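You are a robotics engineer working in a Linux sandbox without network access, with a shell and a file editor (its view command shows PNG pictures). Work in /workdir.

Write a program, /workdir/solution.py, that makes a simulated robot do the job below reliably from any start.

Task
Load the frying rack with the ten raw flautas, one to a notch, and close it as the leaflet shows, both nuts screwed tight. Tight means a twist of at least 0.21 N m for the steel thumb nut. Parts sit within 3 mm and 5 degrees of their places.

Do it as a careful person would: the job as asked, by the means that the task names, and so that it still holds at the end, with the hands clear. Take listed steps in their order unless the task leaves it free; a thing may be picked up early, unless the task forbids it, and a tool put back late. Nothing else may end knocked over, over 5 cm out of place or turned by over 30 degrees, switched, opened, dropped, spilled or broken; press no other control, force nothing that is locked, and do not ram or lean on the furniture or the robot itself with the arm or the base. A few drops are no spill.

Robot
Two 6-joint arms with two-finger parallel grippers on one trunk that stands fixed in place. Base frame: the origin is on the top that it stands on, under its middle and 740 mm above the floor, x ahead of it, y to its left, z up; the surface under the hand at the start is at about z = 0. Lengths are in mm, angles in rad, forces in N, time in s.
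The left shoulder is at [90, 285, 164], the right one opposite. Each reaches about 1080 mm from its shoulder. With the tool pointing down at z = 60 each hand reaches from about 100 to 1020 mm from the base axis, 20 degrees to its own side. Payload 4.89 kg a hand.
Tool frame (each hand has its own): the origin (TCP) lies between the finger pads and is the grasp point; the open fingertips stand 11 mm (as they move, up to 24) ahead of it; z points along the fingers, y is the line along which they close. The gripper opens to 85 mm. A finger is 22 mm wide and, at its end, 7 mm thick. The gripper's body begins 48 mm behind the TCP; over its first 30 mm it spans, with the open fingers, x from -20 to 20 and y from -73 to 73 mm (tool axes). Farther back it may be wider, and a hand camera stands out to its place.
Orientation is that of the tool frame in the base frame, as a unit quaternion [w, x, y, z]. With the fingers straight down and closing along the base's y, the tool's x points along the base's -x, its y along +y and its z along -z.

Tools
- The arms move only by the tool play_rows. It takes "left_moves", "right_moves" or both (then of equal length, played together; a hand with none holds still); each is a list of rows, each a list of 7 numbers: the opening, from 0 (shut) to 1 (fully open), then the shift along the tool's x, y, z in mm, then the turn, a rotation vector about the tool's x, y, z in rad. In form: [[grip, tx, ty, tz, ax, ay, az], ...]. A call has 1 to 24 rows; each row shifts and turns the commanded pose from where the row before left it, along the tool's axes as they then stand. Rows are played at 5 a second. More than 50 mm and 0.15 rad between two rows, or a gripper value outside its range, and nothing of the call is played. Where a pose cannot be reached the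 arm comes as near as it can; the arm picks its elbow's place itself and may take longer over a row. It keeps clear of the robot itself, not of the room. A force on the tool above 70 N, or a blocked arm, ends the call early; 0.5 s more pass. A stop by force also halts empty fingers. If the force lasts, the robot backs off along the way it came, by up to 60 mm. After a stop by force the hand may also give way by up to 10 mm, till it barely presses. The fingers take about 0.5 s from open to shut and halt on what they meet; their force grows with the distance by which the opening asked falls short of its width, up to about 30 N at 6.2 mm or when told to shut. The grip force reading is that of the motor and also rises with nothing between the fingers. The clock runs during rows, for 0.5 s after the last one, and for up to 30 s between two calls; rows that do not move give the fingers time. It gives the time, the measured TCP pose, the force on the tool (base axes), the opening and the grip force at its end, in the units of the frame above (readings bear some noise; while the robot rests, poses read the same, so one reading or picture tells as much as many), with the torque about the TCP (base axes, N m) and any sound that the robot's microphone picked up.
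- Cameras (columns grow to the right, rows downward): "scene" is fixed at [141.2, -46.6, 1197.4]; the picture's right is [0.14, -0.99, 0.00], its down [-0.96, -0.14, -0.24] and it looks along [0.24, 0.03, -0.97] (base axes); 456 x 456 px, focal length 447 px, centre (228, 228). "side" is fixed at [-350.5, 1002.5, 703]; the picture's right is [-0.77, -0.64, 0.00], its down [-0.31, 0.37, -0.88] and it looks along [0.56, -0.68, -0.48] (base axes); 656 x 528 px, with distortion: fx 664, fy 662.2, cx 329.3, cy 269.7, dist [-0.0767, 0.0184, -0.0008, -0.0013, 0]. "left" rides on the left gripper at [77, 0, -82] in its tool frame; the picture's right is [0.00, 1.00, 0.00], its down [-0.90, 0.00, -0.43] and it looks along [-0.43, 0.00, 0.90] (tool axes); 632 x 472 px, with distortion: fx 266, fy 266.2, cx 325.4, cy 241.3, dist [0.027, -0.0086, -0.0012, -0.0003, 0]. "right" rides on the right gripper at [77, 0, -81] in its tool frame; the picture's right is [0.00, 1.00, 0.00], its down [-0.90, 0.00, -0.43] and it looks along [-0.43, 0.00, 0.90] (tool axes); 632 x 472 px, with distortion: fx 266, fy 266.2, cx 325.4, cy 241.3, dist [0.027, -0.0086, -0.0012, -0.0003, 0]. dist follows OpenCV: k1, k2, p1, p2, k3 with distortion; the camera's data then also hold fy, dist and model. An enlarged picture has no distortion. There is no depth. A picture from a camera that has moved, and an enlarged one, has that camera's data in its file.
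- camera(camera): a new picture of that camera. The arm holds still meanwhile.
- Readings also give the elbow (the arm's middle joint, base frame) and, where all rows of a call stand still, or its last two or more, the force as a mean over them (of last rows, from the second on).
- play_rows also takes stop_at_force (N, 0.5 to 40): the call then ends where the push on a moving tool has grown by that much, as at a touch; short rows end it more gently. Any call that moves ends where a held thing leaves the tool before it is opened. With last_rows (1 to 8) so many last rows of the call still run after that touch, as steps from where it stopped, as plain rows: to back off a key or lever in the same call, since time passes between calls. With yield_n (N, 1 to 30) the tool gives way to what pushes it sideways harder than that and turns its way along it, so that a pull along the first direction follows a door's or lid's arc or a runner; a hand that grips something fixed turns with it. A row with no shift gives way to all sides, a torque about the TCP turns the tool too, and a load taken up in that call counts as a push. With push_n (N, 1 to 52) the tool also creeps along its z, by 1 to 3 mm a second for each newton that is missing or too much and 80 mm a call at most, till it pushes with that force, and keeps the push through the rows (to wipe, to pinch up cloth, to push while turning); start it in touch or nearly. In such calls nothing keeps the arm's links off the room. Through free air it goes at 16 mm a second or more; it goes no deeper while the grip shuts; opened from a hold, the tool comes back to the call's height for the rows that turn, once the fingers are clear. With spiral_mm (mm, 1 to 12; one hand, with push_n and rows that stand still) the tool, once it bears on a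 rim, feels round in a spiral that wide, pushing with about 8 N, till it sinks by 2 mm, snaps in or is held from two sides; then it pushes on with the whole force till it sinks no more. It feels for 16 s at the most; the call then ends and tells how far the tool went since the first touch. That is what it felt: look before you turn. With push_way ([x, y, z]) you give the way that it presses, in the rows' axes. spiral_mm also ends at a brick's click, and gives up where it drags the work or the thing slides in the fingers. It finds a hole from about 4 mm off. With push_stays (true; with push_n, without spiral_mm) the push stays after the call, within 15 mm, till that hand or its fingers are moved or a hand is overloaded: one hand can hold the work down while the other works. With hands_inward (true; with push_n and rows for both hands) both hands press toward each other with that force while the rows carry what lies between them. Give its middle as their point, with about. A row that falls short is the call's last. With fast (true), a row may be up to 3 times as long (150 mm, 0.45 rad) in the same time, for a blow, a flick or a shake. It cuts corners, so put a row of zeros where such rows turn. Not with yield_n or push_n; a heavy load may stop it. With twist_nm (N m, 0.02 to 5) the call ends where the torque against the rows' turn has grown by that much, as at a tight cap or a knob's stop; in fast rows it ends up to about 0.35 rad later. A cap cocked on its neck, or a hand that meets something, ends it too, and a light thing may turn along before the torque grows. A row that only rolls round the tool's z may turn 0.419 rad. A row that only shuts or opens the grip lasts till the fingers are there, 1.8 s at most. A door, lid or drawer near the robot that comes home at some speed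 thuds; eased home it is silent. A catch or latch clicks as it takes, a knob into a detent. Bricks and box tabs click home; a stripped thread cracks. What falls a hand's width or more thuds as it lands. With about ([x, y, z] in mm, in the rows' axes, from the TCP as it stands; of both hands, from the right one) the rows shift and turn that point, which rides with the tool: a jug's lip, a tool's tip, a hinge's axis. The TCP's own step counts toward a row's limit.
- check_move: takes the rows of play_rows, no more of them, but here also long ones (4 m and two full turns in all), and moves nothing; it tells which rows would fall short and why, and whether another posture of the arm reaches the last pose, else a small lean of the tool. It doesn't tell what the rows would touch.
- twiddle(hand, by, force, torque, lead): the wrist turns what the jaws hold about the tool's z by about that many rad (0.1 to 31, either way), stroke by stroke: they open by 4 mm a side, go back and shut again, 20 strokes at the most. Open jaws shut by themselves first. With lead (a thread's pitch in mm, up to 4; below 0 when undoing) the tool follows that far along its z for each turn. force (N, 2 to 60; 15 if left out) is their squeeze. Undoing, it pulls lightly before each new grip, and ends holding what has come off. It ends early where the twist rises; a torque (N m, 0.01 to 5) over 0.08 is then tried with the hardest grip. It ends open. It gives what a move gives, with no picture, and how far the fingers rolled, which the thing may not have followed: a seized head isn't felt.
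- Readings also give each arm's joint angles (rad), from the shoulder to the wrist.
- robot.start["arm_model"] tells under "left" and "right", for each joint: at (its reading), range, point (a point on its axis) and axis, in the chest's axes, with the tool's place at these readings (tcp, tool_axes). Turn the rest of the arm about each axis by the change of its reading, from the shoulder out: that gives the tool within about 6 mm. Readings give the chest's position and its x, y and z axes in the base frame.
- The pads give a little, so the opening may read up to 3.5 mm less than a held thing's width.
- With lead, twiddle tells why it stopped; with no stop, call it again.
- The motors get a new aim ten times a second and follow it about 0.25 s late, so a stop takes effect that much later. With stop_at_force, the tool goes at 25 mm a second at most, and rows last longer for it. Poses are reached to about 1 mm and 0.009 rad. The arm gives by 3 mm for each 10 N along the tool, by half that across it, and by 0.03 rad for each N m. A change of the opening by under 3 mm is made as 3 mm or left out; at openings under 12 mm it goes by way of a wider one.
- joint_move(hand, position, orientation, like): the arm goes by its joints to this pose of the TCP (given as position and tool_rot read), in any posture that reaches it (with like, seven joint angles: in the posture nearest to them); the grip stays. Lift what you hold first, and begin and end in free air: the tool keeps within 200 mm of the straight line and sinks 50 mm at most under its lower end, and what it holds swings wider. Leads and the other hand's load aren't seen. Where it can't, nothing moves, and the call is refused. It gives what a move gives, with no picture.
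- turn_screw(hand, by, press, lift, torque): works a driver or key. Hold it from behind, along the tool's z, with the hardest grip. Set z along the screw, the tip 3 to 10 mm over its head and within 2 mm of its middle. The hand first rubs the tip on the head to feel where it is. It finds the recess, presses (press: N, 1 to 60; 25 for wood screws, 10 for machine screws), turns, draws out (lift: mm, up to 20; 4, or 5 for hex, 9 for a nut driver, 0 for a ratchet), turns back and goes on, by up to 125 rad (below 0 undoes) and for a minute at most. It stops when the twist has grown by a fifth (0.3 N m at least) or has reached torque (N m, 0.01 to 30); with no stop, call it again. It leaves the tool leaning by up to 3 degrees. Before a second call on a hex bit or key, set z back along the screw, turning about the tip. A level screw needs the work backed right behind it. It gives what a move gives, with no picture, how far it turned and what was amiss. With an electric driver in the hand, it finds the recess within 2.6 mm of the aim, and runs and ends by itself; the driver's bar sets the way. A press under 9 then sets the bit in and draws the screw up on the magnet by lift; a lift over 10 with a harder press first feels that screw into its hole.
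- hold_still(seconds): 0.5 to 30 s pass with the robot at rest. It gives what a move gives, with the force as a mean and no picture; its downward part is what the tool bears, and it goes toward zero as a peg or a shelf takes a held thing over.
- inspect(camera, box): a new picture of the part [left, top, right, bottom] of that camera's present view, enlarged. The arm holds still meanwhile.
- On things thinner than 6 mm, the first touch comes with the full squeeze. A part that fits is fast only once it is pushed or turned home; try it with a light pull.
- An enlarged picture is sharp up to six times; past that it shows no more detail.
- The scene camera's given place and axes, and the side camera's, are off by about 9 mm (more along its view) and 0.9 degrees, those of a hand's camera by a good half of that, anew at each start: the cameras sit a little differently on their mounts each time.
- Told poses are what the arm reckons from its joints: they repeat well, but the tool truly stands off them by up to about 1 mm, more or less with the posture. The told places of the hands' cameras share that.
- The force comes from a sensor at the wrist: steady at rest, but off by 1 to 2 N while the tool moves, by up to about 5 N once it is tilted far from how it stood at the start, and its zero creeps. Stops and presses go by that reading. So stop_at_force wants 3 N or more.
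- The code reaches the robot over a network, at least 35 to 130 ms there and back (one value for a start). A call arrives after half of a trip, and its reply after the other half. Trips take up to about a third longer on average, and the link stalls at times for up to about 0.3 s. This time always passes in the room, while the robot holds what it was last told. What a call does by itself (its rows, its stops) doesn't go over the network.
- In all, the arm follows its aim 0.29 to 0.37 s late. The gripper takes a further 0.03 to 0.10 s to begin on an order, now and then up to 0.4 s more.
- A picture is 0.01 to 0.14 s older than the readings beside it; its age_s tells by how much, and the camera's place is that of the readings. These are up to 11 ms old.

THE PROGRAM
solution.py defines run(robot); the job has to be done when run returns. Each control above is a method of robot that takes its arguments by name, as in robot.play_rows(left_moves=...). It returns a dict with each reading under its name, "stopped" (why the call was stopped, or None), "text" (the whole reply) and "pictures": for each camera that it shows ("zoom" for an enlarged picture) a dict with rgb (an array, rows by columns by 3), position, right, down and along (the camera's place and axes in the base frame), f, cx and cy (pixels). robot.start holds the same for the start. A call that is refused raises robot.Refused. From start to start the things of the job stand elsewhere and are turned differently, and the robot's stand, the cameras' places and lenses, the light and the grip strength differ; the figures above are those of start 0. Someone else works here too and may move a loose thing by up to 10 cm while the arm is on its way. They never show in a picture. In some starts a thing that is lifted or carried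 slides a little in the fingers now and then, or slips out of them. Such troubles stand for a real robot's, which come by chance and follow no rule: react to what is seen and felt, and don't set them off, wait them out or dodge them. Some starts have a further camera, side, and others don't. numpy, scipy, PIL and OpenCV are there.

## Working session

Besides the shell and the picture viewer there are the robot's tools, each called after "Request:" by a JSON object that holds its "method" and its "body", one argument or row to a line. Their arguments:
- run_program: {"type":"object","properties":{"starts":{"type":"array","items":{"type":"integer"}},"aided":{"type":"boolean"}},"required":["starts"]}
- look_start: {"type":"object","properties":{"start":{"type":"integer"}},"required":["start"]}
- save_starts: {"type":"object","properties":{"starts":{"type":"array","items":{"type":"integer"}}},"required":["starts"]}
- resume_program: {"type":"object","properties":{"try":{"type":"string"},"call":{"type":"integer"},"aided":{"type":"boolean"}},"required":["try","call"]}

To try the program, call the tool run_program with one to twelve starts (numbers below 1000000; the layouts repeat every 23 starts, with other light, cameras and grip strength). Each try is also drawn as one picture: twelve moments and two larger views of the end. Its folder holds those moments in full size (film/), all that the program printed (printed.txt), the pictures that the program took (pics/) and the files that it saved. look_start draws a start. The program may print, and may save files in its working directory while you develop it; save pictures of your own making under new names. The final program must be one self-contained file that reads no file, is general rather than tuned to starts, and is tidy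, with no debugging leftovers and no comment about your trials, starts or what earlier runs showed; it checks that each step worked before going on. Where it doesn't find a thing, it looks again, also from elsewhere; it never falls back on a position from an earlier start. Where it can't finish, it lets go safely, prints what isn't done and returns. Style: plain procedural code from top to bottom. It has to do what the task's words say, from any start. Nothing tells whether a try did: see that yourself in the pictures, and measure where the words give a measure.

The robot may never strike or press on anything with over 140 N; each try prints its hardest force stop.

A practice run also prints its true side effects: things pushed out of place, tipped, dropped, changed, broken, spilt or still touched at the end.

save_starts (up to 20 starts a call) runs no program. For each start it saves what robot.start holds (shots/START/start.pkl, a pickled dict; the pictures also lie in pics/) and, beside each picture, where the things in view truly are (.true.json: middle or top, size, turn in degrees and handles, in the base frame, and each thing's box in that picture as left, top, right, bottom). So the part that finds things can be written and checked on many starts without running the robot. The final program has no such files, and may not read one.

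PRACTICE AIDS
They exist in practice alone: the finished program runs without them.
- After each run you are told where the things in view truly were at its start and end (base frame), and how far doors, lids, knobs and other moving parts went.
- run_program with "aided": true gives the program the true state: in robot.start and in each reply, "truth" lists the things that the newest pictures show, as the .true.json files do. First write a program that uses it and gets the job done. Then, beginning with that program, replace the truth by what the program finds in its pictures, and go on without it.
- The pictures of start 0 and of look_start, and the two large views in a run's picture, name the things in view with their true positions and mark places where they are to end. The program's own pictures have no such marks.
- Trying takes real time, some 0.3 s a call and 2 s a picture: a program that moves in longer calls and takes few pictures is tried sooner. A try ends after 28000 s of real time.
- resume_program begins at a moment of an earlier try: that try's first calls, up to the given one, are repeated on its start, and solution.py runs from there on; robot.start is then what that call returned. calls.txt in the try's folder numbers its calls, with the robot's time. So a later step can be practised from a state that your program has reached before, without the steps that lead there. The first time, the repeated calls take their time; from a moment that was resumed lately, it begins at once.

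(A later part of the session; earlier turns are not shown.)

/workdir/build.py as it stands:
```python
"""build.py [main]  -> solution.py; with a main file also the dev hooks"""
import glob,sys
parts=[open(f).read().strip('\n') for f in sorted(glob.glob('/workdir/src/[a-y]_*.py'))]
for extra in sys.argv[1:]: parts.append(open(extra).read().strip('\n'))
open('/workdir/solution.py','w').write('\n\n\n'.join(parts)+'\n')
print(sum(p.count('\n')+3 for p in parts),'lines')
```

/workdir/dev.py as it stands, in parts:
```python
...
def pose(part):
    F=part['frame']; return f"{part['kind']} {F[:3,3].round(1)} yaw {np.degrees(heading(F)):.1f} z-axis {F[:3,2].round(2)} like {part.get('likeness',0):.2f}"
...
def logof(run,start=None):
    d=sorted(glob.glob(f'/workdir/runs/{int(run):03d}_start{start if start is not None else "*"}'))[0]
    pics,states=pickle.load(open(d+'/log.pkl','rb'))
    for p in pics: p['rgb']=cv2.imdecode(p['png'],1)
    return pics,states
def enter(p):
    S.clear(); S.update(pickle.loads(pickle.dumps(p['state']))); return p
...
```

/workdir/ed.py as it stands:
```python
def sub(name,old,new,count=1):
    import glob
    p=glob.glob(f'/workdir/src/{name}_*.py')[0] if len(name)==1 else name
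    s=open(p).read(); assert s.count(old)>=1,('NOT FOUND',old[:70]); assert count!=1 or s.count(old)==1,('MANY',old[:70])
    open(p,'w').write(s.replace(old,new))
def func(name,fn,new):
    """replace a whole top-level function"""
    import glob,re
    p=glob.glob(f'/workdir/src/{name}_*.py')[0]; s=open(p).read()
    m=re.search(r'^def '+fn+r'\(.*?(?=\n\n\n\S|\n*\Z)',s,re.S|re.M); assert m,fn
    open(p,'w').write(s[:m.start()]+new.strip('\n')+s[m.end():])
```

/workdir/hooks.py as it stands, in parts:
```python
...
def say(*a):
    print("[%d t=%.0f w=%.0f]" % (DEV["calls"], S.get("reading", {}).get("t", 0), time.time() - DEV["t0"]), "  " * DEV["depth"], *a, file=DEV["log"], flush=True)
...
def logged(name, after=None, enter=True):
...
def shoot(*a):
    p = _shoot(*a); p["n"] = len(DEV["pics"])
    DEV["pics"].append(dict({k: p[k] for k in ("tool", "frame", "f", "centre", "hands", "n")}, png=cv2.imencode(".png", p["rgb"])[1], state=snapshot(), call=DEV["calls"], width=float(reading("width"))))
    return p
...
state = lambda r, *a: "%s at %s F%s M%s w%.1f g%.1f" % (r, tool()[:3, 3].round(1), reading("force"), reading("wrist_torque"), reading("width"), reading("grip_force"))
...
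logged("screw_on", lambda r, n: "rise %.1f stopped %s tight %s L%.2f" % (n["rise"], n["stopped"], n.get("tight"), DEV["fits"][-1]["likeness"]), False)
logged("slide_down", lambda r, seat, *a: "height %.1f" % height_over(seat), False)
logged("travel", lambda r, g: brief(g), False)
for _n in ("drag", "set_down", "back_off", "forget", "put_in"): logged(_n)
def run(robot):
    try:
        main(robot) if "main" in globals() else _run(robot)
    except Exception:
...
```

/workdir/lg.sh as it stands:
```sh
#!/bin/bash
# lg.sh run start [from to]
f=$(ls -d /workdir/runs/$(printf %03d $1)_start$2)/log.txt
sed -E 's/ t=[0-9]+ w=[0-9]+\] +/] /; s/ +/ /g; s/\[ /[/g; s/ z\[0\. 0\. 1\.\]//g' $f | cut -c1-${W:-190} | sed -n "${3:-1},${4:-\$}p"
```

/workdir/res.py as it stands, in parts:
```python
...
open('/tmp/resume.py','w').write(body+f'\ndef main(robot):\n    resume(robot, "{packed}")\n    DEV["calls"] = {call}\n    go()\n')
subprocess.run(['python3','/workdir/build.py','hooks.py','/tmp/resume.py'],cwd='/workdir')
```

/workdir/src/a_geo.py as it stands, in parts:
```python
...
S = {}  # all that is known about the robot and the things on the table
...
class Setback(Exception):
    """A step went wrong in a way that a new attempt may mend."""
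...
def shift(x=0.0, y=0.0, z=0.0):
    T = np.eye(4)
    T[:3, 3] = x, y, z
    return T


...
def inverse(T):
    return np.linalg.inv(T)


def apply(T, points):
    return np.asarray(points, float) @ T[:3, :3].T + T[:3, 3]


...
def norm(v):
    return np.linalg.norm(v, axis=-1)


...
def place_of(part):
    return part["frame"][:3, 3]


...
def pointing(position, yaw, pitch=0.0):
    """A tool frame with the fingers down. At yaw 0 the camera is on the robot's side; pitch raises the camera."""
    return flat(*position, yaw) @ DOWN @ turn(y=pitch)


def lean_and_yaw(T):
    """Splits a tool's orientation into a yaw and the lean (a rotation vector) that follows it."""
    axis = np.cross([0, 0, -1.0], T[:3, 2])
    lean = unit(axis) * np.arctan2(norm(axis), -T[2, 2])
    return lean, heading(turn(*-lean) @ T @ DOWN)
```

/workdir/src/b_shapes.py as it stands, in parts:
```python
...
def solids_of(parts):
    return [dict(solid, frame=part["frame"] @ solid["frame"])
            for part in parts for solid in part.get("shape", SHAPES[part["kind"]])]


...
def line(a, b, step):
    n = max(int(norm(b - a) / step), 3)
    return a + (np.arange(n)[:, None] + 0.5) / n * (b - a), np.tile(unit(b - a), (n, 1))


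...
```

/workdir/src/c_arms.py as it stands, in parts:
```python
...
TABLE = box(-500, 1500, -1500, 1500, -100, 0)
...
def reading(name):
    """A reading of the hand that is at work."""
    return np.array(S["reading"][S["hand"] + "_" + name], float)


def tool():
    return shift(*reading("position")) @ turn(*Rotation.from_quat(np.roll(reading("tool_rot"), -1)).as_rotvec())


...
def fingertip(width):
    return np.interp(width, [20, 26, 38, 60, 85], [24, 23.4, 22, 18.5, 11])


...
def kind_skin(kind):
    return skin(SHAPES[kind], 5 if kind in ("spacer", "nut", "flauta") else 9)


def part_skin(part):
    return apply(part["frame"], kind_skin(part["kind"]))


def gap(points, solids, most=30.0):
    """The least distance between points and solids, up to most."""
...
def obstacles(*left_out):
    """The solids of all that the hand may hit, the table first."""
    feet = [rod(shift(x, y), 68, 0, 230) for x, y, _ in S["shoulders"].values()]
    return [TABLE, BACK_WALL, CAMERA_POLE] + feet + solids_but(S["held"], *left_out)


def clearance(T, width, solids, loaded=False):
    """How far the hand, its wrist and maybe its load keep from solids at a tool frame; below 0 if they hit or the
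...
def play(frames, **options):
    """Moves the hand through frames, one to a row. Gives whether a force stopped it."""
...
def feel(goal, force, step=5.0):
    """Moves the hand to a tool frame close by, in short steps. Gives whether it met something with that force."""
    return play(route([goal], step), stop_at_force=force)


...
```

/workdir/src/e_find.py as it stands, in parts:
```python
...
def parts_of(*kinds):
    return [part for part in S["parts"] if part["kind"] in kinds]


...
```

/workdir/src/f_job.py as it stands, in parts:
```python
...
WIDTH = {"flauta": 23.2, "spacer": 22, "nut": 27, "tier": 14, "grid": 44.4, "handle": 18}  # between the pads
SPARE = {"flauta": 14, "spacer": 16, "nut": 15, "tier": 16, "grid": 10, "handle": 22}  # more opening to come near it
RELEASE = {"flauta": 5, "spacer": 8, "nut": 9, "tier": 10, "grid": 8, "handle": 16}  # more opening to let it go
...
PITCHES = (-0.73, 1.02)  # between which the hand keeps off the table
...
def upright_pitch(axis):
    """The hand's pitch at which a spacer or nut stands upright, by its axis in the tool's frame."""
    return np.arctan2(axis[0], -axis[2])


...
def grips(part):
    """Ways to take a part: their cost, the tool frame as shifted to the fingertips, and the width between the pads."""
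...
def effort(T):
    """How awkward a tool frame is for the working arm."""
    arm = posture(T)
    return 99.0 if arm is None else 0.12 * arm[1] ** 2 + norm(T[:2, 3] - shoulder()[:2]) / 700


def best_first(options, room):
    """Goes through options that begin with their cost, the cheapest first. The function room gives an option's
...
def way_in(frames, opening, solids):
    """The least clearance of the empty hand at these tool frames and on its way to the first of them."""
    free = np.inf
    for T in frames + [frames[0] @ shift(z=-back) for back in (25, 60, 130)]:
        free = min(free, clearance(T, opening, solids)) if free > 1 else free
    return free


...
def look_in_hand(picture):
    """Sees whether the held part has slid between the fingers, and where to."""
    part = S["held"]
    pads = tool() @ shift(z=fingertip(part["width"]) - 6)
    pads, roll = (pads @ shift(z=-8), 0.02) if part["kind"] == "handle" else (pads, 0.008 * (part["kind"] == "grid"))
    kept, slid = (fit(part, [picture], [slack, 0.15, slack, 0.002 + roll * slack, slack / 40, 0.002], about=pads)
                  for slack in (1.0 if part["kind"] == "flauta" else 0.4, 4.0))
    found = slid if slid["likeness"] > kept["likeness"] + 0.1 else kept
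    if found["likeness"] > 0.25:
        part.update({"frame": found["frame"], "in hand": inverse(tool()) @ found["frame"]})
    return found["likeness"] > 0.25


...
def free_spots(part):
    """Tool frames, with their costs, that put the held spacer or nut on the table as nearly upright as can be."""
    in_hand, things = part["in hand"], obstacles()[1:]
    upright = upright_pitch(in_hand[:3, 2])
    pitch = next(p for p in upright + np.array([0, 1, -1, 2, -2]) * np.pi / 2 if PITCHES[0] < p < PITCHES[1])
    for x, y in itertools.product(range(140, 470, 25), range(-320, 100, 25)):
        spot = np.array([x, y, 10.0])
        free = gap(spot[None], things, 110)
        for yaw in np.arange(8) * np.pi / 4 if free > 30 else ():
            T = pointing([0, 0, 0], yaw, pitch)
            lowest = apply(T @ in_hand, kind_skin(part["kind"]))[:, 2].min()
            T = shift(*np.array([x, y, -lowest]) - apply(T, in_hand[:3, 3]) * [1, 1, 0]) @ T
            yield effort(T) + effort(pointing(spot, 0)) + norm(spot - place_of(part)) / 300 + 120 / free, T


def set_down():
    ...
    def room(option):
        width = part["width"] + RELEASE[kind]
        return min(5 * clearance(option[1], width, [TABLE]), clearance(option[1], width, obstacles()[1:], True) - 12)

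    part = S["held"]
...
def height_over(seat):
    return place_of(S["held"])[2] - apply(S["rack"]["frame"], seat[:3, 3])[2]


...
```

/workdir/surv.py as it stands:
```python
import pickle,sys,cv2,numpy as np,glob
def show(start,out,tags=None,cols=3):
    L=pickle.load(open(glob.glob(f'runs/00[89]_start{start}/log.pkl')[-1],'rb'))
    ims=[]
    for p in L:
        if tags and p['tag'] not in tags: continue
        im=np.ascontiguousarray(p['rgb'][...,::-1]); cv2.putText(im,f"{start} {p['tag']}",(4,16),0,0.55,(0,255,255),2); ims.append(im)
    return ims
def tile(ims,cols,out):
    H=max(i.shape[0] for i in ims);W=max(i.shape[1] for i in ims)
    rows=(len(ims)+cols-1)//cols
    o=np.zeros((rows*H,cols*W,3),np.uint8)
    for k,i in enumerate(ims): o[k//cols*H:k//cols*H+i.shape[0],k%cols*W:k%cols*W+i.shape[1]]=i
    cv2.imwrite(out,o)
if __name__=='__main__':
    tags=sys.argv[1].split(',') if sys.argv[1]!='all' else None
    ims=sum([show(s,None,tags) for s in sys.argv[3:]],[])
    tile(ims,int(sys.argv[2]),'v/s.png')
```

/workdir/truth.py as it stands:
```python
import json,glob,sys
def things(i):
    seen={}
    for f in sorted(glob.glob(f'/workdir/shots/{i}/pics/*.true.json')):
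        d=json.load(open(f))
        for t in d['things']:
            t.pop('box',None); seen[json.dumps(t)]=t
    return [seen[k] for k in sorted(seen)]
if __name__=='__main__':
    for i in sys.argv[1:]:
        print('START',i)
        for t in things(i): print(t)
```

```bash
cd /workdir && cat > /tmp/e2.py <<'EOF'
from ed import *
func('f','over_seat','''
def over_seat(part, seat, rise, aside=(0.0, 0.0)):
    """The tool frame that has the part so far above its seat, and aside along x and y."""
    return shift(*aside, rise) @ S["rack"]["frame"] @ seat @ inverse(part["in hand"])
''')
func('f','slide_down','''
def slide_down(seat, rises, rest):
    """Lowers the held part along the posts, through these rises, till it bears at about the rise rest. Where it
    catches, it is rubbed to and fro under a light push, each time along another line."""
    def bears():
        return reading("force")[2] - hanging[2] > 2

    part, hanging, aside, strokes = S["held"], reading("force"), np.zeros(2), 0
    for rise in rises:
        while feel(over_seat(part, seat, rise, aside), 3, step=2.0) or bears():
            caught, first = height_over(seat), strokes
            while strokes == first or bears():
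                strokes += 1
                if caught < rest + (12 if strokes > 16 else 6 if strokes > 4 else 0):
                    return
                if strokes > 16:
                    raise Setback("the %s catches on a post" % part["kind"])
                way = (1.7 + 0.1 * strokes) * np.array([np.cos(2.4 * strokes), np.sin(2.4 * strokes)])
                play([over_seat(part, seat, caught - 1.5, aside + np.sin(phase) * way)
                      for phase in np.arange(11) * np.pi / 5])
            aside += 0.12 * (reading("force") - hanging)[:2]
    if rises[-1] > rest:
        feel(over_seat(part, seat, rest - 3, aside), 3, step=1.0)
''')
func('f','free_spots','''
def free_spots(part):
    """Tool frames, with their costs, that put the held spacer or nut on the table or the tray as nearly upright as
    can be."""
    in_hand, things = part["in hand"], obstacles()[1:]
    upright = upright_pitch(in_hand[:3, 2])
    pitch = next(p for p in upright + np.array([0, 1, -1, 2, -2]) * np.pi / 2 if PITCHES[0] < p < PITCHES[1])
    for x, y, floor in itertools.product(range(190, 500, 25), range(-560, 200, 25), (0, 8)):
        spot, ground = np.array([x, y, floor + 10.0]), solids_of(parts_of("tray"))[:1]
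        if floor and gap(spot + [[-20, 0, -14], [20, 0, -14], [0, -20, -14], [0, 20, -14]], ground) > 0:
            continue
        free = gap(spot[None], [solid for solid in things if not floor or norm(solid["half"] - ground[0]["half"])], 110)
        for yaw in np.arange(8) * np.pi / 4 if free > 30 else ():
            T = pointing([0, 0, 0], yaw, pitch)
            lowest = apply(T @ in_hand, kind_skin(part["kind"]))[:, 2].min()
            T = shift(*np.array([x, y, floor - lowest]) - apply(T, in_hand[:3, 3]) * [1, 1, 0]) @ T
            yield effort(T) + norm(spot[:2] - [350, -250]) / 150 + 120 / free, T
''')
EOF
echo
```

```text
(no output)
```

```bash
cd /workdir && python3 - <<'EOF'
s=open('/tmp/e2.py').read()
s=s[:s.index("func('f','free_spots'")]
exec(s)
sub('f','''    for x, y in itertools.product(range(140, 470, 25), range(-320, 100, 25)):''','''    for x, y in itertools.product(range(200, 480, 25), range(-560, 200, 25)):''')
sub('f','''            yield effort(T) + effort(pointing(spot, 0)) + norm(spot - place_of(part)) / 300 + 120 / free, T''',
'''            yield effort(T) + norm(spot - [330, -200, 10]) / 250 + 120 / free, T


def handy(part, solids):
    """Whether a spacer or nut is so placed that the hand has ample room for one of the best grips on it."""
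    ways = grips(part)
    least = min(cost for cost, _, _ in ways)
    frames = (tips @ shift(z=-fingertip(width)) for cost, tips, width in ways if cost < least + 0.2)
    return any(way_in([T], WIDTH[part["kind"]] + SPARE[part["kind"]], solids) > 8 and effort(T) < 1.2 for T in frames)''')
sub('f','''        width = part["width"] + RELEASE[kind]
        return min(5 * clearance(option[1], width, [TABLE]), clearance(option[1], width, obstacles()[1:], True) - 12)
''','''        T, width = option[1], part["width"] + RELEASE[kind]
        free = min(5 * clearance(T, width, [TABLE]), clearance(T, width, things, True) - 12)
        return free if free > 1 and handy(dict(part, frame=T @ part["in hand"]), things) else 0
''')
sub('f','''    part = S["held"]
    kind = part["kind"]
    look_in_hand(shoot(part_skin(part), 35))''','''    part, things = S["held"], obstacles()[1:]
    kind = part["kind"]
    look_in_hand(shoot(part_skin(part), 35))''')
EOF
cat > /tmp/t1.py <<'EOF'
exec(open('/workdir/dev.py').read())
for start,n in ((127,76),(127,82),(128,61),(106,81),(98,63)):
    pics,states=logof(24,start); p=enter(pics[n]); part=S['held']; things=obstacles()[1:]; kind=part['kind']
    def room(option):
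        T, width = option[1], part["width"] + RELEASE[kind]
        free = min(5 * clearance(T, width, [TABLE]), clearance(T, width, things, True) - 12)
        return free if free > 1 and handy(dict(part, frame=T @ part["in hand"]), things) else 0
    t=time.time()
    for c,T in itertools.islice(best_first(free_spots(part),room),3):
        q=dict(part,frame=T@part['in hand'])
        opts=[(cost+effort(tips@shift(z=-22)),tips@shift(z=-fingertip(w))) for cost,tips,w in grips(q)]
        c2,G=next(best_first(opts,lambda o: way_in([o[1]],42,obstacles())))
        print(start,n,'%.2f'%c,pose(q),'| next %.2f'%c2,lean_and_yaw(G),'%.1fs'%(time.time()-t))
EOF
python3 /tmp/t1.py
```

```text
127 76 2.76 nut [225.  -10.   13.8] yaw -90.0 z-axis [-0. -1. -0.] like 0.80 | next 4.29 (array([ 0.66, -0.  ,  0.  ]), np.float64(1.5707963267948963)) 0.8s
127 76 2.74 nut [250.  -10.   13.8] yaw -90.0 z-axis [-0. -1. -0.] like 0.80 | next 4.32 (array([ 0.66, -0.  ,  0.  ]), np.float64(1.5707963267948963)) 0.8s
127 76 2.79 nut [ 325.  -510.    13.8] yaw 90.0 z-axis [ 0.  1. -0.] like 0.80 | next 4.15 (array([-0.66,  0.  ,  0.  ]), np.float64(-1.5707963267948968)) 1.1s
127 82 2.76 nut [250.  -10.   13.8] yaw -90.0 z-axis [-0. -1. -0.] like 0.69 | next 4.32 (array([ 0.66, -0.  ,  0.  ]), np.float64(1.5707963267948963)) 0.7s
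127 82 2.78 nut [225.  -10.   13.8] yaw -90.0 z-axis [-0. -1. -0.] like 0.69 | next 4.29 (array([ 0.66, -0.  ,  0.  ]), np.float64(1.5707963267948963)) 0.8s
127 82 2.83 nut [ 325.  -510.    13.8] yaw 90.0 z-axis [ 0.  1. -0.] like 0.69 | next 4.15 (array([-0.66,  0.  ,  0.  ]), np.float64(-1.5707963267948968)) 1.0s
128 61 2.64 nut [ 400.  -160.    13.8] yaw 180.0 z-axis [-1.  0. -0.] like 0.81 | next 4.19 (array([-0.  , -0.66, -0.  ]), np.float64(-2.4492935982947064e-16)) 1.1s
128 61 2.85 nut [ 400.  -185.    13.8] yaw 180.0 z-axis [-1.  0. -0.] like 0.81 | next 4.17 (array([-0.  , -0.66, -0.  ]), np.float64(-2.4492935982947064e-16)) 1.9s
128 61 3.08 nut [ 425.  -185.    13.8] yaw -90.0 z-axis [-0. -1. -0.] like 0.81 | next 4.33 (array([ 0.9, -0. ,  0. ]), np.float64(-1.5707963267948968)) 2.7s
106 81 2.75 nut [ 325.  -510.    13.8] yaw 90.0 z-axis [ 0.  1. -0.] like 0.82 | next 4.15 (array([-0.66,  0.  ,  0.  ]), np.float64(-1.5707963267948968)) 0.8s
106 81 2.79 nut [ 350.  -510.    13.8] yaw 90.0 z-axis [ 0.  1. -0.] like 0.82 | next 4.20 (array([-0.66,  0.  ,  0.  ]), np.float64(-1.5707963267948968)) 0.9s
106 81 2.80 nut [ 250.  -510.    13.8] yaw -166.4 z-axis [-0.71 -0.71 -0.  ] like 0.82 | next 3.87 (array([ 0.64, -0.64,  0.  ]), np.float64(-2.356194490192345)) 1.1s
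98 63 2.74 nut [ 325. -510.   14.] yaw -45.0 z-axis [-0.  0.  1.] like 0.82 | next 0.40 (array([-0., -0., -0.]), np.float64(-0.7853981633974486)) 1.5s
98 63 2.77 nut [ 325. -510.   14.] yaw -90.0 z-axis [0. 0. 1.] like 0.82 | next 0.40 (array([-0., -0., -0.]), np.float64(-0.7853981633974486)) 2.0s
98 63 2.78 nut [ 350. -510.   14.] yaw -45.0 z-axis [-0.  0.  1.] like 0.82 | next 0.43 (array([-0., -0., -0.]), np.float64(-0.7853981633974486)) 2.0s
```

```bash
cd /workdir && python3 - <<'EOF'
import cv2,glob,numpy as np,json
ims=[cv2.resize(cv2.imread(glob.glob(f'shots/{i}/pics/*scene.png')[0]),(400,400)) for i in (1,3,5,6,9,12,13,16,18,20,21,22)]
cv2.imwrite('v/s.png',np.vstack([np.hstack(ims[i:i+4]) for i in (0,4,8)]))
names=set()
from truth import things
for i in range(23): names|={t['name'] for t in things(i)}
print(names)
EOF
```

```text
{'notched tier', 'rack base', 'dark spacer', 'raw flauta'}
```

View /workdir/v/s.png

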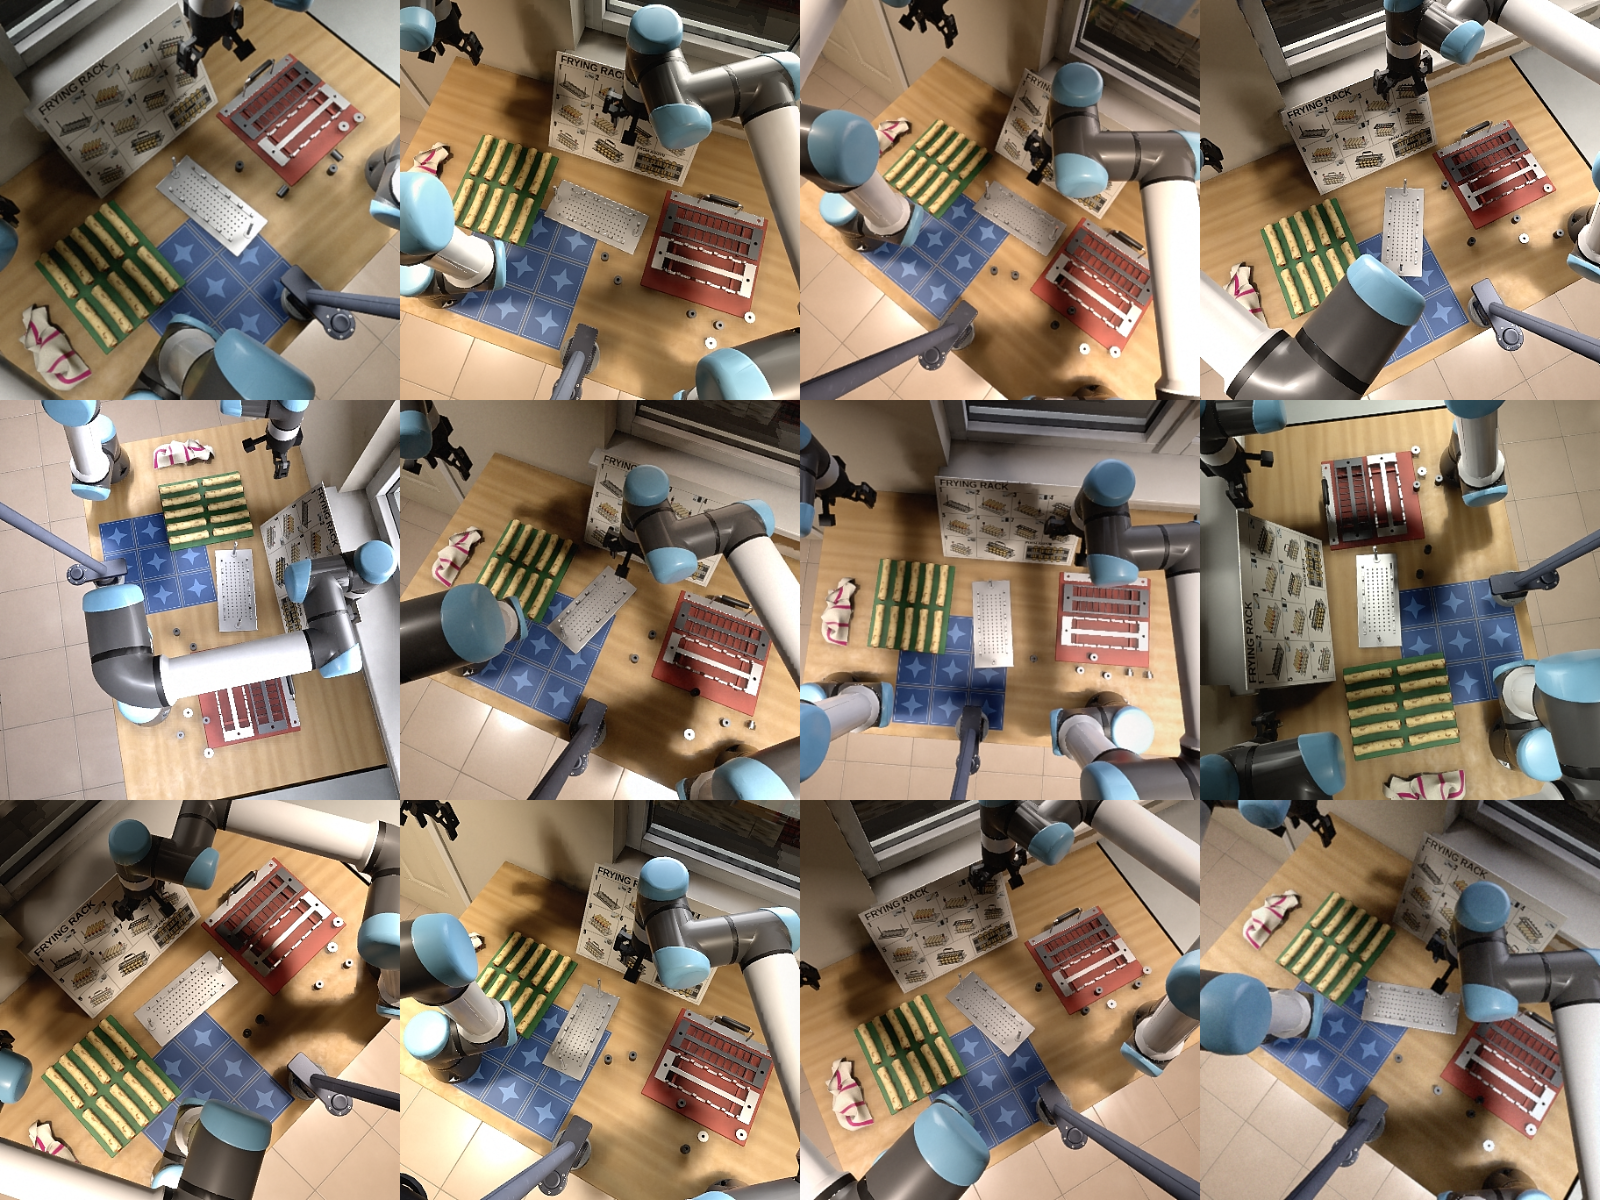

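```bash
cd /workdir && python3 - <<'EOF'
from ed import *
sub('f','range(-560, 200, 25)','range(-510, 60, 25)')
sub('hooks.py','''logged("slide_down", lambda r, seat, *a: "height %.1f" % height_over(seat), False)''','''logged("slide_down", lambda r, seat, *a: "height %.1f" % height_over(seat), False)
_play = play
def play(frames, **k):
    r = _play(frames, **k)
    if len(frames) == 11 and not k and norm(frames[0][:3, 3] - frames[-1][:3, 3]) < 0.01: say("rub", state(r), tool()[:3, 3] - frames[-1][:3, 3])
    return r''')
EOF
python3 build.py hooks.py
```

```text
1684 lines
```

Request:
{"method": "run_program", "body": {
  "starts": [150,151,152,144]
}}

```text
start 150: the program ran to its end; ended at 1397 s after 648 calls; force stops 0; side effects: rack nut1 is still touched; picture: runs/025_start150/film.png
truly, at the start (base frame, mm): rack base middle [331.0, 131.0, 59.0], turned 161.0 degrees; raw flauta middle [291.0, 476.0, 20.0], turned -90.0 degrees; raw flauta middle [291.0, 429.0, 20.0], turned -90.0 degrees; raw flauta middle [292.0, 382.0, 20.0], turned -90.0 degrees; raw flauta middle [292.0, 335.0, 20.0], turned -90.0 degrees; raw flauta middle [292.0, 288.0, 20.0], turned -90.0 degrees; dark spacer middle [232.0, -45.0, 15.0], turned -121.0 degrees; dark spacer middle [319.0, -67.0, 15.0], turned 13.0 degrees; raw flauta middle [441.0, 477.0, 20.0], turned -90.0 degrees; raw flauta middle [441.0, 430.0, 20.0], turned -90.0 degrees; raw flauta middle [442.0, 383.0, 20.0], turned -90.0 degrees; raw flauta middle [442.0, 336.0, 20.0], turned -90.0 degrees; raw flauta middle [442.0, 289.0, 20.0], turned -90.0 degrees; dark spacer middle [165.0, -338.0, 15.0], turned -156.0 degrees; dark spacer middle [209.0, -235.0, 23.0], turned -43.0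 degrees; notched tier middle [306.0, -255.0, 31.0], turned -89.0 degrees
truly, at the end (base frame, mm): rack base middle [330.0, 130.0, 59.0], turned 161.0 degrees; raw flauta middle [292.0, 143.0, 26.0], turned 161.0 degrees; raw flauta middle [330.0, 132.0, 26.0], turned 161.0 degrees; raw flauta middle [254.0, 156.0, 26.0], turned 161.0 degrees; raw flauta middle [369.0, 118.0, 64.0], turned 161.0 degrees; raw flauta middle [408.0, 105.0, 64.0], turned 161.0 degrees; dark spacer middle [215.0, 170.0, 67.0], turned -113.0 degrees; dark spacer middle [446.0, 91.0, 29.0], turned 22.0 degrees; raw flauta middle [254.0, 157.0, 64.0], turned 161.0 degrees; raw flauta middle [330.0, 130.0, 64.0], turned 161.0 degrees; raw flauta middle [292.0, 143.0, 64.0], turned -19.0 degrees; raw flauta middle [406.0, 105.0, 26.0], turned 161.0 degrees; raw flauta middle [369.0, 118.0, 26.0], turned 161.0 degrees; dark spacer middle [445.0, 90.0, 67.0], turned -146.0 degrees; dark spacer middle [214.0, 170.0, 29.0], turned -15.0 degrees; notched tier middle [331.0, 130.0, 54.0], turned 161.0 degrees
Trying again: the flauta left the fingers
Trying again: the spacer isn't where it was
Trying again: the flauta left the fingers
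Trying again: the handle left the fingers
Trying again: the nut left the fingers
Trying again: the arm can't get where it was sent
Trying again: the arm can't get where it was sent
Trying again: the arm can't get where it was sent
Trying again: the arm can't get where it was sent
Trying again: the arm can't get where it was sent
Trying again: the arm can't get where it was sent
Trying again: the arm can't get where it was sent
Trying again: the arm can't get where it was sent
Trying again: the arm can't get where it was sent
Trying again: the arm can't get where it was sent
Trying again: the arm can't get where it was sent
Trying again: the arm can't get where it was sent
Trying again: the arm can't get where it was sent
Trying again: the arm can't get where it was sent
Trying again: the arm can't get where it was sent
Trying again: the arm can't get where it was sent
Trying again: the arm can't get where it was sent
Trying again: the arm can't get where it was sent
Trying again: the arm can't get where it was sent
Stopped, as a nut wouldn't go into its place. Not yet in place: nut.
The hands aren't clear: the arm can't get where it was sent

start 151: the program ran to its end; ended at 1441 s after 612 calls; force stops 0; side effects: none; picture: runs/025_start151/film.png
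truly, at the start (base frame, mm): rack base middle [322.0, -37.0, 59.0], turned -173.0 degrees; raw flauta middle [288.0, 325.0, 20.0], turned -92.0 degrees; raw flauta middle [286.0, 278.0, 20.0], turned -92.0 degrees; raw flauta middle [285.0, 231.0, 20.0], turned -92.0 degrees; raw flauta middle [283.0, 184.0, 20.0], turned -92.0 degrees; raw flauta middle [282.0, 137.0, 20.0], turned -92.0 degrees; dark spacer middle [195.0, -323.0, 15.0], turned -151.0 degrees; dark spacer middle [220.0, -175.0, 15.0], turned 152.0 degrees; raw flauta middle [438.0, 320.0, 20.0], turned -92.0 degrees; raw flauta middle [436.0, 273.0, 20.0], turned -92.0 degrees; raw flauta middle [435.0, 226.0, 20.0], turned -92.0 degrees; raw flauta middle [433.0, 179.0, 20.0], turned -92.0 degrees; raw flauta middle [432.0, 132.0, 20.0], turned -92.0 degrees; dark spacer middle [238.0, -361.0, 23.0], turned -90.0 degrees; dark spacer middle [184.0, -408.0, 15.0], turned -24.0 degrees; notched tier middle [315.0, -395.0, 31.0], turned -90.0 degrees
truly, at the end (base frame, mm): rack base middle [321.0, -37.0, 59.0], turned -173.0 degrees; raw flauta middle [242.0, -47.0, 26.0], turned -173.0 degrees; raw flauta middle [321.0, -37.0, 26.0], turned -173.0 degrees; raw flauta middle [361.0, -32.0, 26.0], turned -173.0 degrees; raw flauta middle [321.0, -37.0, 64.0], turned -173.0 degrees; raw flauta middle [281.0, -42.0, 64.0], turned -173.0 degrees; dark spacer middle [200.0, -52.0, 67.0], turned -129.0 degrees; dark spacer middle [200.0, -51.0, 29.0], turned 164.0 degrees; raw flauta middle [281.0, -42.0, 26.0], turned -173.0 degrees; raw flauta middle [402.0, -28.0, 26.0], turned -173.0 degrees; raw flauta middle [241.0, -48.0, 64.0], turned -173.0 degrees; raw flauta middle [402.0, -28.0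, 64.0], turned -173.0 degrees; raw flauta middle [361.0, -33.0, 64.0], turned -173.0 degrees; dark spacer middle [443.0, -23.0, 29.0], turned -54.0 degrees; dark spacer middle [443.0, -23.0, 67.0], turned 13.0 degrees; notched tier middle [322.0, -38.0, 54.0], turned 7.0 degrees
The rack is loaded and closed, and both nuts are tight.

start 152: the program ran to its end; ended at 1716 s after 774 calls; force stops 0; side effects: none; picture: runs/025_start152/film.png
truly, at the start (base frame, mm): rack base middle [372.0, 153.0, 59.0], turned 4.0 degrees; raw flauta middle [272.0, 468.0, 20.0], turned -88.0 degrees; raw flauta middle [273.0, 421.0, 20.0], turned -88.0 degrees; raw flauta middle [275.0, 374.0, 20.0], turned -88.0 degrees; raw flauta middle [277.0, 327.0, 20.0], turned -88.0 degrees; raw flauta middle [278.0, 280.0, 20.0], turned -88.0 degrees; dark spacer middle [225.0, -62.0, 10.0], turned 5.0 degrees; dark spacer middle [280.0, 20.0, 15.0], turned 106.0 degrees; raw flauta middle [422.0, 473.0, 20.0], turned -88.0 degrees; raw flauta middle [423.0, 426.0, 20.0], turned -88.0 degrees; raw flauta middle [425.0, 379.0, 20.0], turned -88.0 degrees; raw flauta middle [427.0, 332.0, 20.0], turned -88.0 degrees; raw flauta middle [428.0, 285.0, 20.0], turned -88.0 degrees; dark spacer middle [143.0, -231.0, 15.0], turned -164.0 degrees; dark spacer middle [167.0, -310.0, 15.0], turned 39.0 degrees; notched tier middle [315.0, -245.0, 31.0], turned -90.0 degrees
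truly, at the end (base frame, mm): rack base middle [372.0, 152.0, 59.0], turned 5.0 degrees; raw flauta middle [370.0, 152.0, 26.0], turned -175.0 degrees; raw flauta middle [291.0, 147.0, 64.0], turned -176.0 degrees; raw flauta middle [452.0, 159.0, 26.0], turned -175.0 degrees; raw flauta middle [331.0, 151.0, 26.0], turned -176.0 degrees; raw flauta middle [291.0, 146.0, 26.0], turned -175.0 degrees; dark spacer middle [493.0, 161.0, 67.0], turned -78.0 degrees; dark spacer middle [250.0, 142.0, 29.0], turned 128.0 degrees; raw flauta middle [412.0, 156.0, 26.0], turned -175.0 degrees; raw flauta middle [372.0, 153.0, 64.0], turned -175.0 degrees; raw flauta middle [412.0, 155.0, 64.0], turned -175.0 degrees; raw flauta middle [452.0, 158.0, 64.0], turned -175.0 degrees; raw flauta middle [331.0, 150.0, 64.0], turned -176.0 degrees; notched tier middle [372.0, 152.0, 55.0], turned -175.0 degrees; cover grid middle [372.0, 151.0, 86.0], turned 5.0 degrees; rack handle middle [373.0, 151.0, 132.0], turned -175.0 degrees
Trying again: a flauta isn't on its seat
Trying again: the flauta left the fingers
Trying again: a flauta isn't on its seat
Trying again: the flauta didn't go into its notch
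Trying again: the flauta left the fingers
Trying again: the fingers missed the flauta
Trying again: the fingers missed the flauta
The rack is loaded and closed, and both nuts are tight.

start 144: the program ran to its end; ended at 1425 s after 613 calls; force stops 0; side effects: none; picture: runs/025_start144/film.png
truly, at the start (base frame, mm): rack base middle [314.0, 107.0, 59.0], turned -29.0 degrees; raw flauta middle [288.0, 473.0, 20.0], turned -91.0 degrees; raw flauta middle [287.0, 426.0, 20.0], turned -91.0 degrees; raw flauta middle [286.0, 379.0, 20.0], turned -91.0 degrees; raw flauta middle [285.0, 332.0, 20.0], turned -91.0 degrees; raw flauta middle [285.0, 285.0, 20.0], turned -91.0 degrees; dark spacer middle [386.0, -77.0, 15.0], turned -60.0 degrees; dark spacer middle [190.0, -61.0, 15.0], turned -69.0 degrees; raw flauta middle [438.0, 470.0, 20.0], turned -91.0 degrees; raw flauta middle [437.0, 423.0, 20.0], turned -91.0 degrees; raw flauta middle [436.0, 376.0, 20.0], turned -91.0 degrees; raw flauta middle [435.0, 329.0, 20.0], turned -91.0 degrees; raw flauta middle [435.0, 282.0, 20.0], turned -91.0 degrees; dark spacer middle [190.0, -219.0, 15.0], turned -61.0 degrees; dark spacer middle [94.0, -311.0, 15.0], turned -136.0 degrees; notched tier middle [315.0, -245.0, 31.0], turned -90.0 degrees
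truly, at the end (base frame, mm): rack base middle [314.0, 107.0, 59.0], turned -29.0 degrees; raw flauta middle [243.0, 145.0, 26.0], turned -29.0 degrees; raw flauta middle [243.0, 145.0, 64.0], turned -29.0 degrees; raw flauta middle [384.0, 68.0, 26.0], turned -29.0 degrees; raw flauta middle [278.0, 126.0, 26.0], turned -29.0 degrees; raw flauta middle [314.0, 106.0, 26.0], turned -28.0 degrees; dark spacer middle [206.0, 165.0, 29.0], turned -74.0 degrees; dark spacer middle [421.0, 48.0, 67.0], turned 99.0 degrees; raw flauta middle [349.0, 87.0, 26.0], turned -29.0 degrees; raw flauta middle [349.0, 87.0, 64.0], turned -29.0 degrees; raw flauta middle [385.0, 67.0, 64.0], turned -29.0 degrees; raw flauta middle [314.0, 106.0, 64.0], turned -29.0 degrees; raw flauta middle [280.0, 125.0, 64.0], turned -28.0 degrees; dark spacer middle [421.0, 47.0, 29.0], turned -39.0 degrees; dark spacer middle [206.0, 165.0, 67.0], turned 143.0 degrees; notched tier middle [315.0, 107.0, 54.0], turned 151.0 degrees
Trying again: the spacer left the fingers
The rack is loaded and closed, and both nuts are tight.
```

```bash
cd /workdir; W=190 ./lg.sh 25 150 | awk '/FILL nut/{c++} c>=1' | grep -vE "travel|set_opening" | sed -E 's/ M\[[^]]*\]//' | head -90
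```

```text
[536] ==== FILL nut [-122. 0. 108.5]
[537] follow_rack -> pic121 base[331. 130.1 0.4] yaw-19. L0.67
[537] sits -> True handle L0.58 [-0.21 -0.07 -0.34]
[537] ==== FILL nut [-122. 0. 108.5]
[541] choose_grip -> right [nut[97.6 -256.1 14. ] yaw0.0 L0.81, T[99.4 -249.5 33.2] yaw1.31 lean[-0.29 0.08], 27]
[544] refit -> True [pic122] nut[97.8 -256.3 13.7] yaw0.0 L0.94
[545] feel -> False at [102.8 -236.4 76.9] F[0.1 -0.4 -0.5] w42.0 g0.2 err[-0.19 0.37 1.01]
[546] refit -> True [pic122, pic123] nut[97.8 -256.3 13.3] yaw-0.0 L0.89
[548] feel -> False at [99.4 -249.1 33.5] F[0.1 -0.4 -1. ] w42.0 g0.1 err[-0.14 0.53 0.94]
[550] choose_seat -> None
[550] set_down
[551] look_in_hand -> True pic124 [0.97 -0.16 21.31] rot[296. 0. -955.] kept 0.83 slid 0.83 [1.04 -0.16 21.2 ]
[554] feel -> False at [230.5 -5.2 40.3] F[0.1 -0.3 -0.6] w27.9 g28.8 err[0.5 -0.42 0.23]
[555] feel -> True at [230.2 -5.5 33.3] F[0.1 -0.1 -0.1] w27.9 g28.4 err[0.2 -0.72 3.23]
[557] ==== FILL nut [-122. 0. 108.5]
[559] choose_grip -> right [nut[225.1 -10.7 13.1] yaw44.7 z[-0. -0. 1.] L0.89, T[225.1 -10.7 33.4] yaw0.79 lean[0. -0.], 27]
[561] refit -> True [pic125] nut[225.3 -10.2 13.3] yaw44.7 z[-0. -0. 1.] L0.88
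[562] feel -> False at [225.3 -10.9 78.3] F[-0.8 0.1 0.3] w42.0 g0.1 err[0.01 -0.72 -0.31]
[563] refit -> True [pic125, pic126] nut[225.6 -10.1 12.3] yaw44.6 z[-0. -0. 1.] L0.81
[565] feel -> False at [225.3 -10.7 32.4] F[-0.7 -0.3 0.4] w42.0 g0.0 err[-0.26 -0.55 -0.17]
[568] choose_seat -> [F[-122. 0. 108.5], 0]
[568] put_in F[-122. 0. 108.5] 0
[570] follow_rack -> pic127 base[330.4 130.4 0.5] yaw-19. L0.72
[570] look_in_hand -> True pic127 [-0.35 -0.11 19.93] rot[4. -0. -1000.] kept 0.83 slid 0.85 [0.27 -0.11 18.99]
[571] feel -> False at [215.4 171. 161.4] F[-0.1 -0.3 -0.4] w27.9 g28.4 err[0.42 0.22 -0.01]
[572] follow_rack -> pic128 base[331.2 130.6 0.1] yaw-19. L0.81
[572] look_in_hand -> True pic128 [-0.2 -0.17 19.7 ] rot[3. -0. -1000.] kept 0.82 slid 0.85 [0.36 -0.17 18.92]
[574] feel -> False at [216. 170.3 148.8] F[-0.9 -0.2 -0.8] w27.9 g28.5 err[0.16 -0.43 -0.03]
[575] feel -> False at [216. 170.1 144.5] F[-0.6 -0.5 -0.8] w27.9 g29.0 err[0.16 -0.63 -0.33]
[576] feel -> False at [215.9 170.3 140.2] F[-0.9 -0.7 -0.9] w27.9 g28.9 err[0.06 -0.43 -0.13]
[577] feel -> True at [216. 170.7 135.5] F[-1. -0.1 0. ] w27.6 g29.0 err[0.16 -0.03 2.17]
[577] slide_down -> height 7.2
[577] ==== FILL nut [-122. 0. 108.5]
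[578] twiddle {'by': 25, 'force': 15, 'torque': 0.32, 'lead': np.float64(1.25)} {'stopped': None, 'fingers rolled': 15.533, 'strokes': 6} [215.3 170.4 132.3] [-1.1 -0.3 0.1] [0.02 -0.17 0.01
[579] screw_on -> rise 4.8 stopped False tight None L0.85
[579] ==== FILL nut [-122. 0. 108.5]
[581] follow_rack -> pic129 base[330.7 129.9 0.4] yaw-18. L0.75
[583] feel -> False at [214.7 170.4 132.8] F[-1.3 -0.2 0.3] w42.0 g0.1 err[-0.32 0.05 0.32]
[584] twiddle {'by': 25, 'force': 15, 'torque': 0.32, 'lead': np.float64(1.25)} {'stopped': None, 'fingers rolled': 15.533, 'strokes': 6} [214.9 170. 129.7] [-1.2 -0.2 -0.6] [0.03 -0.17 0.02
[585] screw_on -> rise 0.7 stopped False tight None L0.84
[585] ==== FILL nut [-122. 0. 108.5]
[587] follow_rack -> pic130 base[330.6 129.9 0.3] yaw-18. L0.83
[589] feel -> False at [214.6 170.1 129.1] F[-2.2 0.2 -0.4] w42.0 g0.0 err[-0.5 -0.21 0.07]
[590] twiddle {'by': 25, 'force': 15, 'torque': 0.32, 'lead': np.float64(1.25)} {'stopped': 'the twist at the wrist rose to the torque asked for', 'fingers rolled': 7.261, 'strokes': 5} [214
[591] screw_on -> rise 0.0 stopped True tight None L0.90
[591] ==== FILL nut [-122. 0. 108.5]
[593] follow_rack -> pic131 base[330.5 129.5 0.2] yaw-18. L0.82
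[593] screw_on -> rise -0.3 stopped True tight True L0.91
[593] ==== FILL nut [122. 0. 108.5]
[594] choose_grip -> right [nut[184. -404.9 13.6] yaw-179.9 z[-1. -0. 0.] L0.68, T[192.7 -404.8 29.7] yaw0.00 lean[-0. 0.5], 27]
[596] refit -> True [pic132] nut[183.9 -404.9 13. ] yaw-180.0 z[-1. -0. 0.] L0.75
[597] feel -> False at [213.4 -404.6 69.7] F[-1. 0. -0.1] w41.2 g0.1 err[-0.81 0.29 1.16]
[598] refit -> True [pic132, pic133] nut[183.9 -404.9 13. ] yaw180.0 z[-1. 0. 0.] L0.76
[600] feel -> False at [191.5 -404.3 30. ] F[-0.9 0.4 -0.2] w41.2 g0.1 err[-1.13 0.57 0.95]
[602] choose_seat -> None
[602] set_down
[603] look_in_hand -> True pic134 [-1.3 -0.03 18.64] rot[879. 0. 478.] kept 0.68 slid 0.68 [-1.26 -0.03 18.6 ]
[607] STOP stopped in row 6 (right hand): the held thing left the tool; the commanded pose is now the measured one [224.6 -2.2 64.1] [-0.4 -0.5 -1.2]
[607] feel raised Setback the nut left the fingers
[607] set_down raised Setback the nut left the fingers
[607] back_off
[607] forget nut[224.5 -10. 47.1] yaw16.6 z[-0. -1. 0.] L0.76
[608] ==== FILL nut [122. 0. 108.5]
[611] look_at -> pic135 [224.54 -9.98 0. ]
[611] candidates -> nut 0: [197. 41. 6.]0.82 [197. 40. 13.]0.76
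[614] look_at -> pic136 [197. 41.04 5.55]
[614] note nut[197. 41. 5.6] yaw0.0 z[0. -0. -1.] L0.82 -> True ['nut[196.9 41. 7. ] yaw0.2 z[0. -0. -1.] L0.76', 'nut[197. 40.9 7.1] yaw0.1 z[0.01 -0.01 -1. ] L0.76']
[616] choose_grip -> right [nut[196.9 41. 7. ] yaw0.2 z[0. -0. -1.] L0.76, T[196.9 26.7 28.6] yaw1.57 lean[0.66 -0. ], 27]
[618] refit -> True [pic137] nut[196.8 41.2 5.5] yaw0.2 z[0. -0. -1.] L0.89
[619] feel -> False at [197. -0.6 63.1] F[-2.7 -0.8 0.7] w42.4 g0.0 err[0.15 0.07 0.45]
[620] refit -> True [pic137, pic138] nut[196.9 40.5 6. ] yaw0.3 z[0. -0. -1.] L0.87
[622] feel -> False at [196.5 26.5 28.6] F[-3.2 -0.4 0.2] w42.4 g0.0 err[-0.43 0.29 0.95]
[624] choose_seat -> None
[624] set_down
[625] look_in_hand -> True pic139 [2.94 -0.44 26.95] rot[619. 1. 785.] kept 0.65 slid 0.69 [2.43 -0.47 27.66]
[629] set_down raised Setback the arm can't get where it was sent
[629] back_off
[630] back_off raised Setback the arm can't get where it was sent
[630] back_off
[631] back_off raised Setback the arm can't get where it was sent
[631] back_off
[632] back_off raised Setback the arm can't get where it was sent
[632] back_off
[633] back_off raised Setback the arm can't get where it was sent
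[633] back_off
[634] back_off raised Setback the arm can't get where it was sent
[634] back_off
[635] back_off raised Setback the arm can't get where it was sent
[635] back_off
[636] back_off raised Setback the arm can't get where it was sent
```

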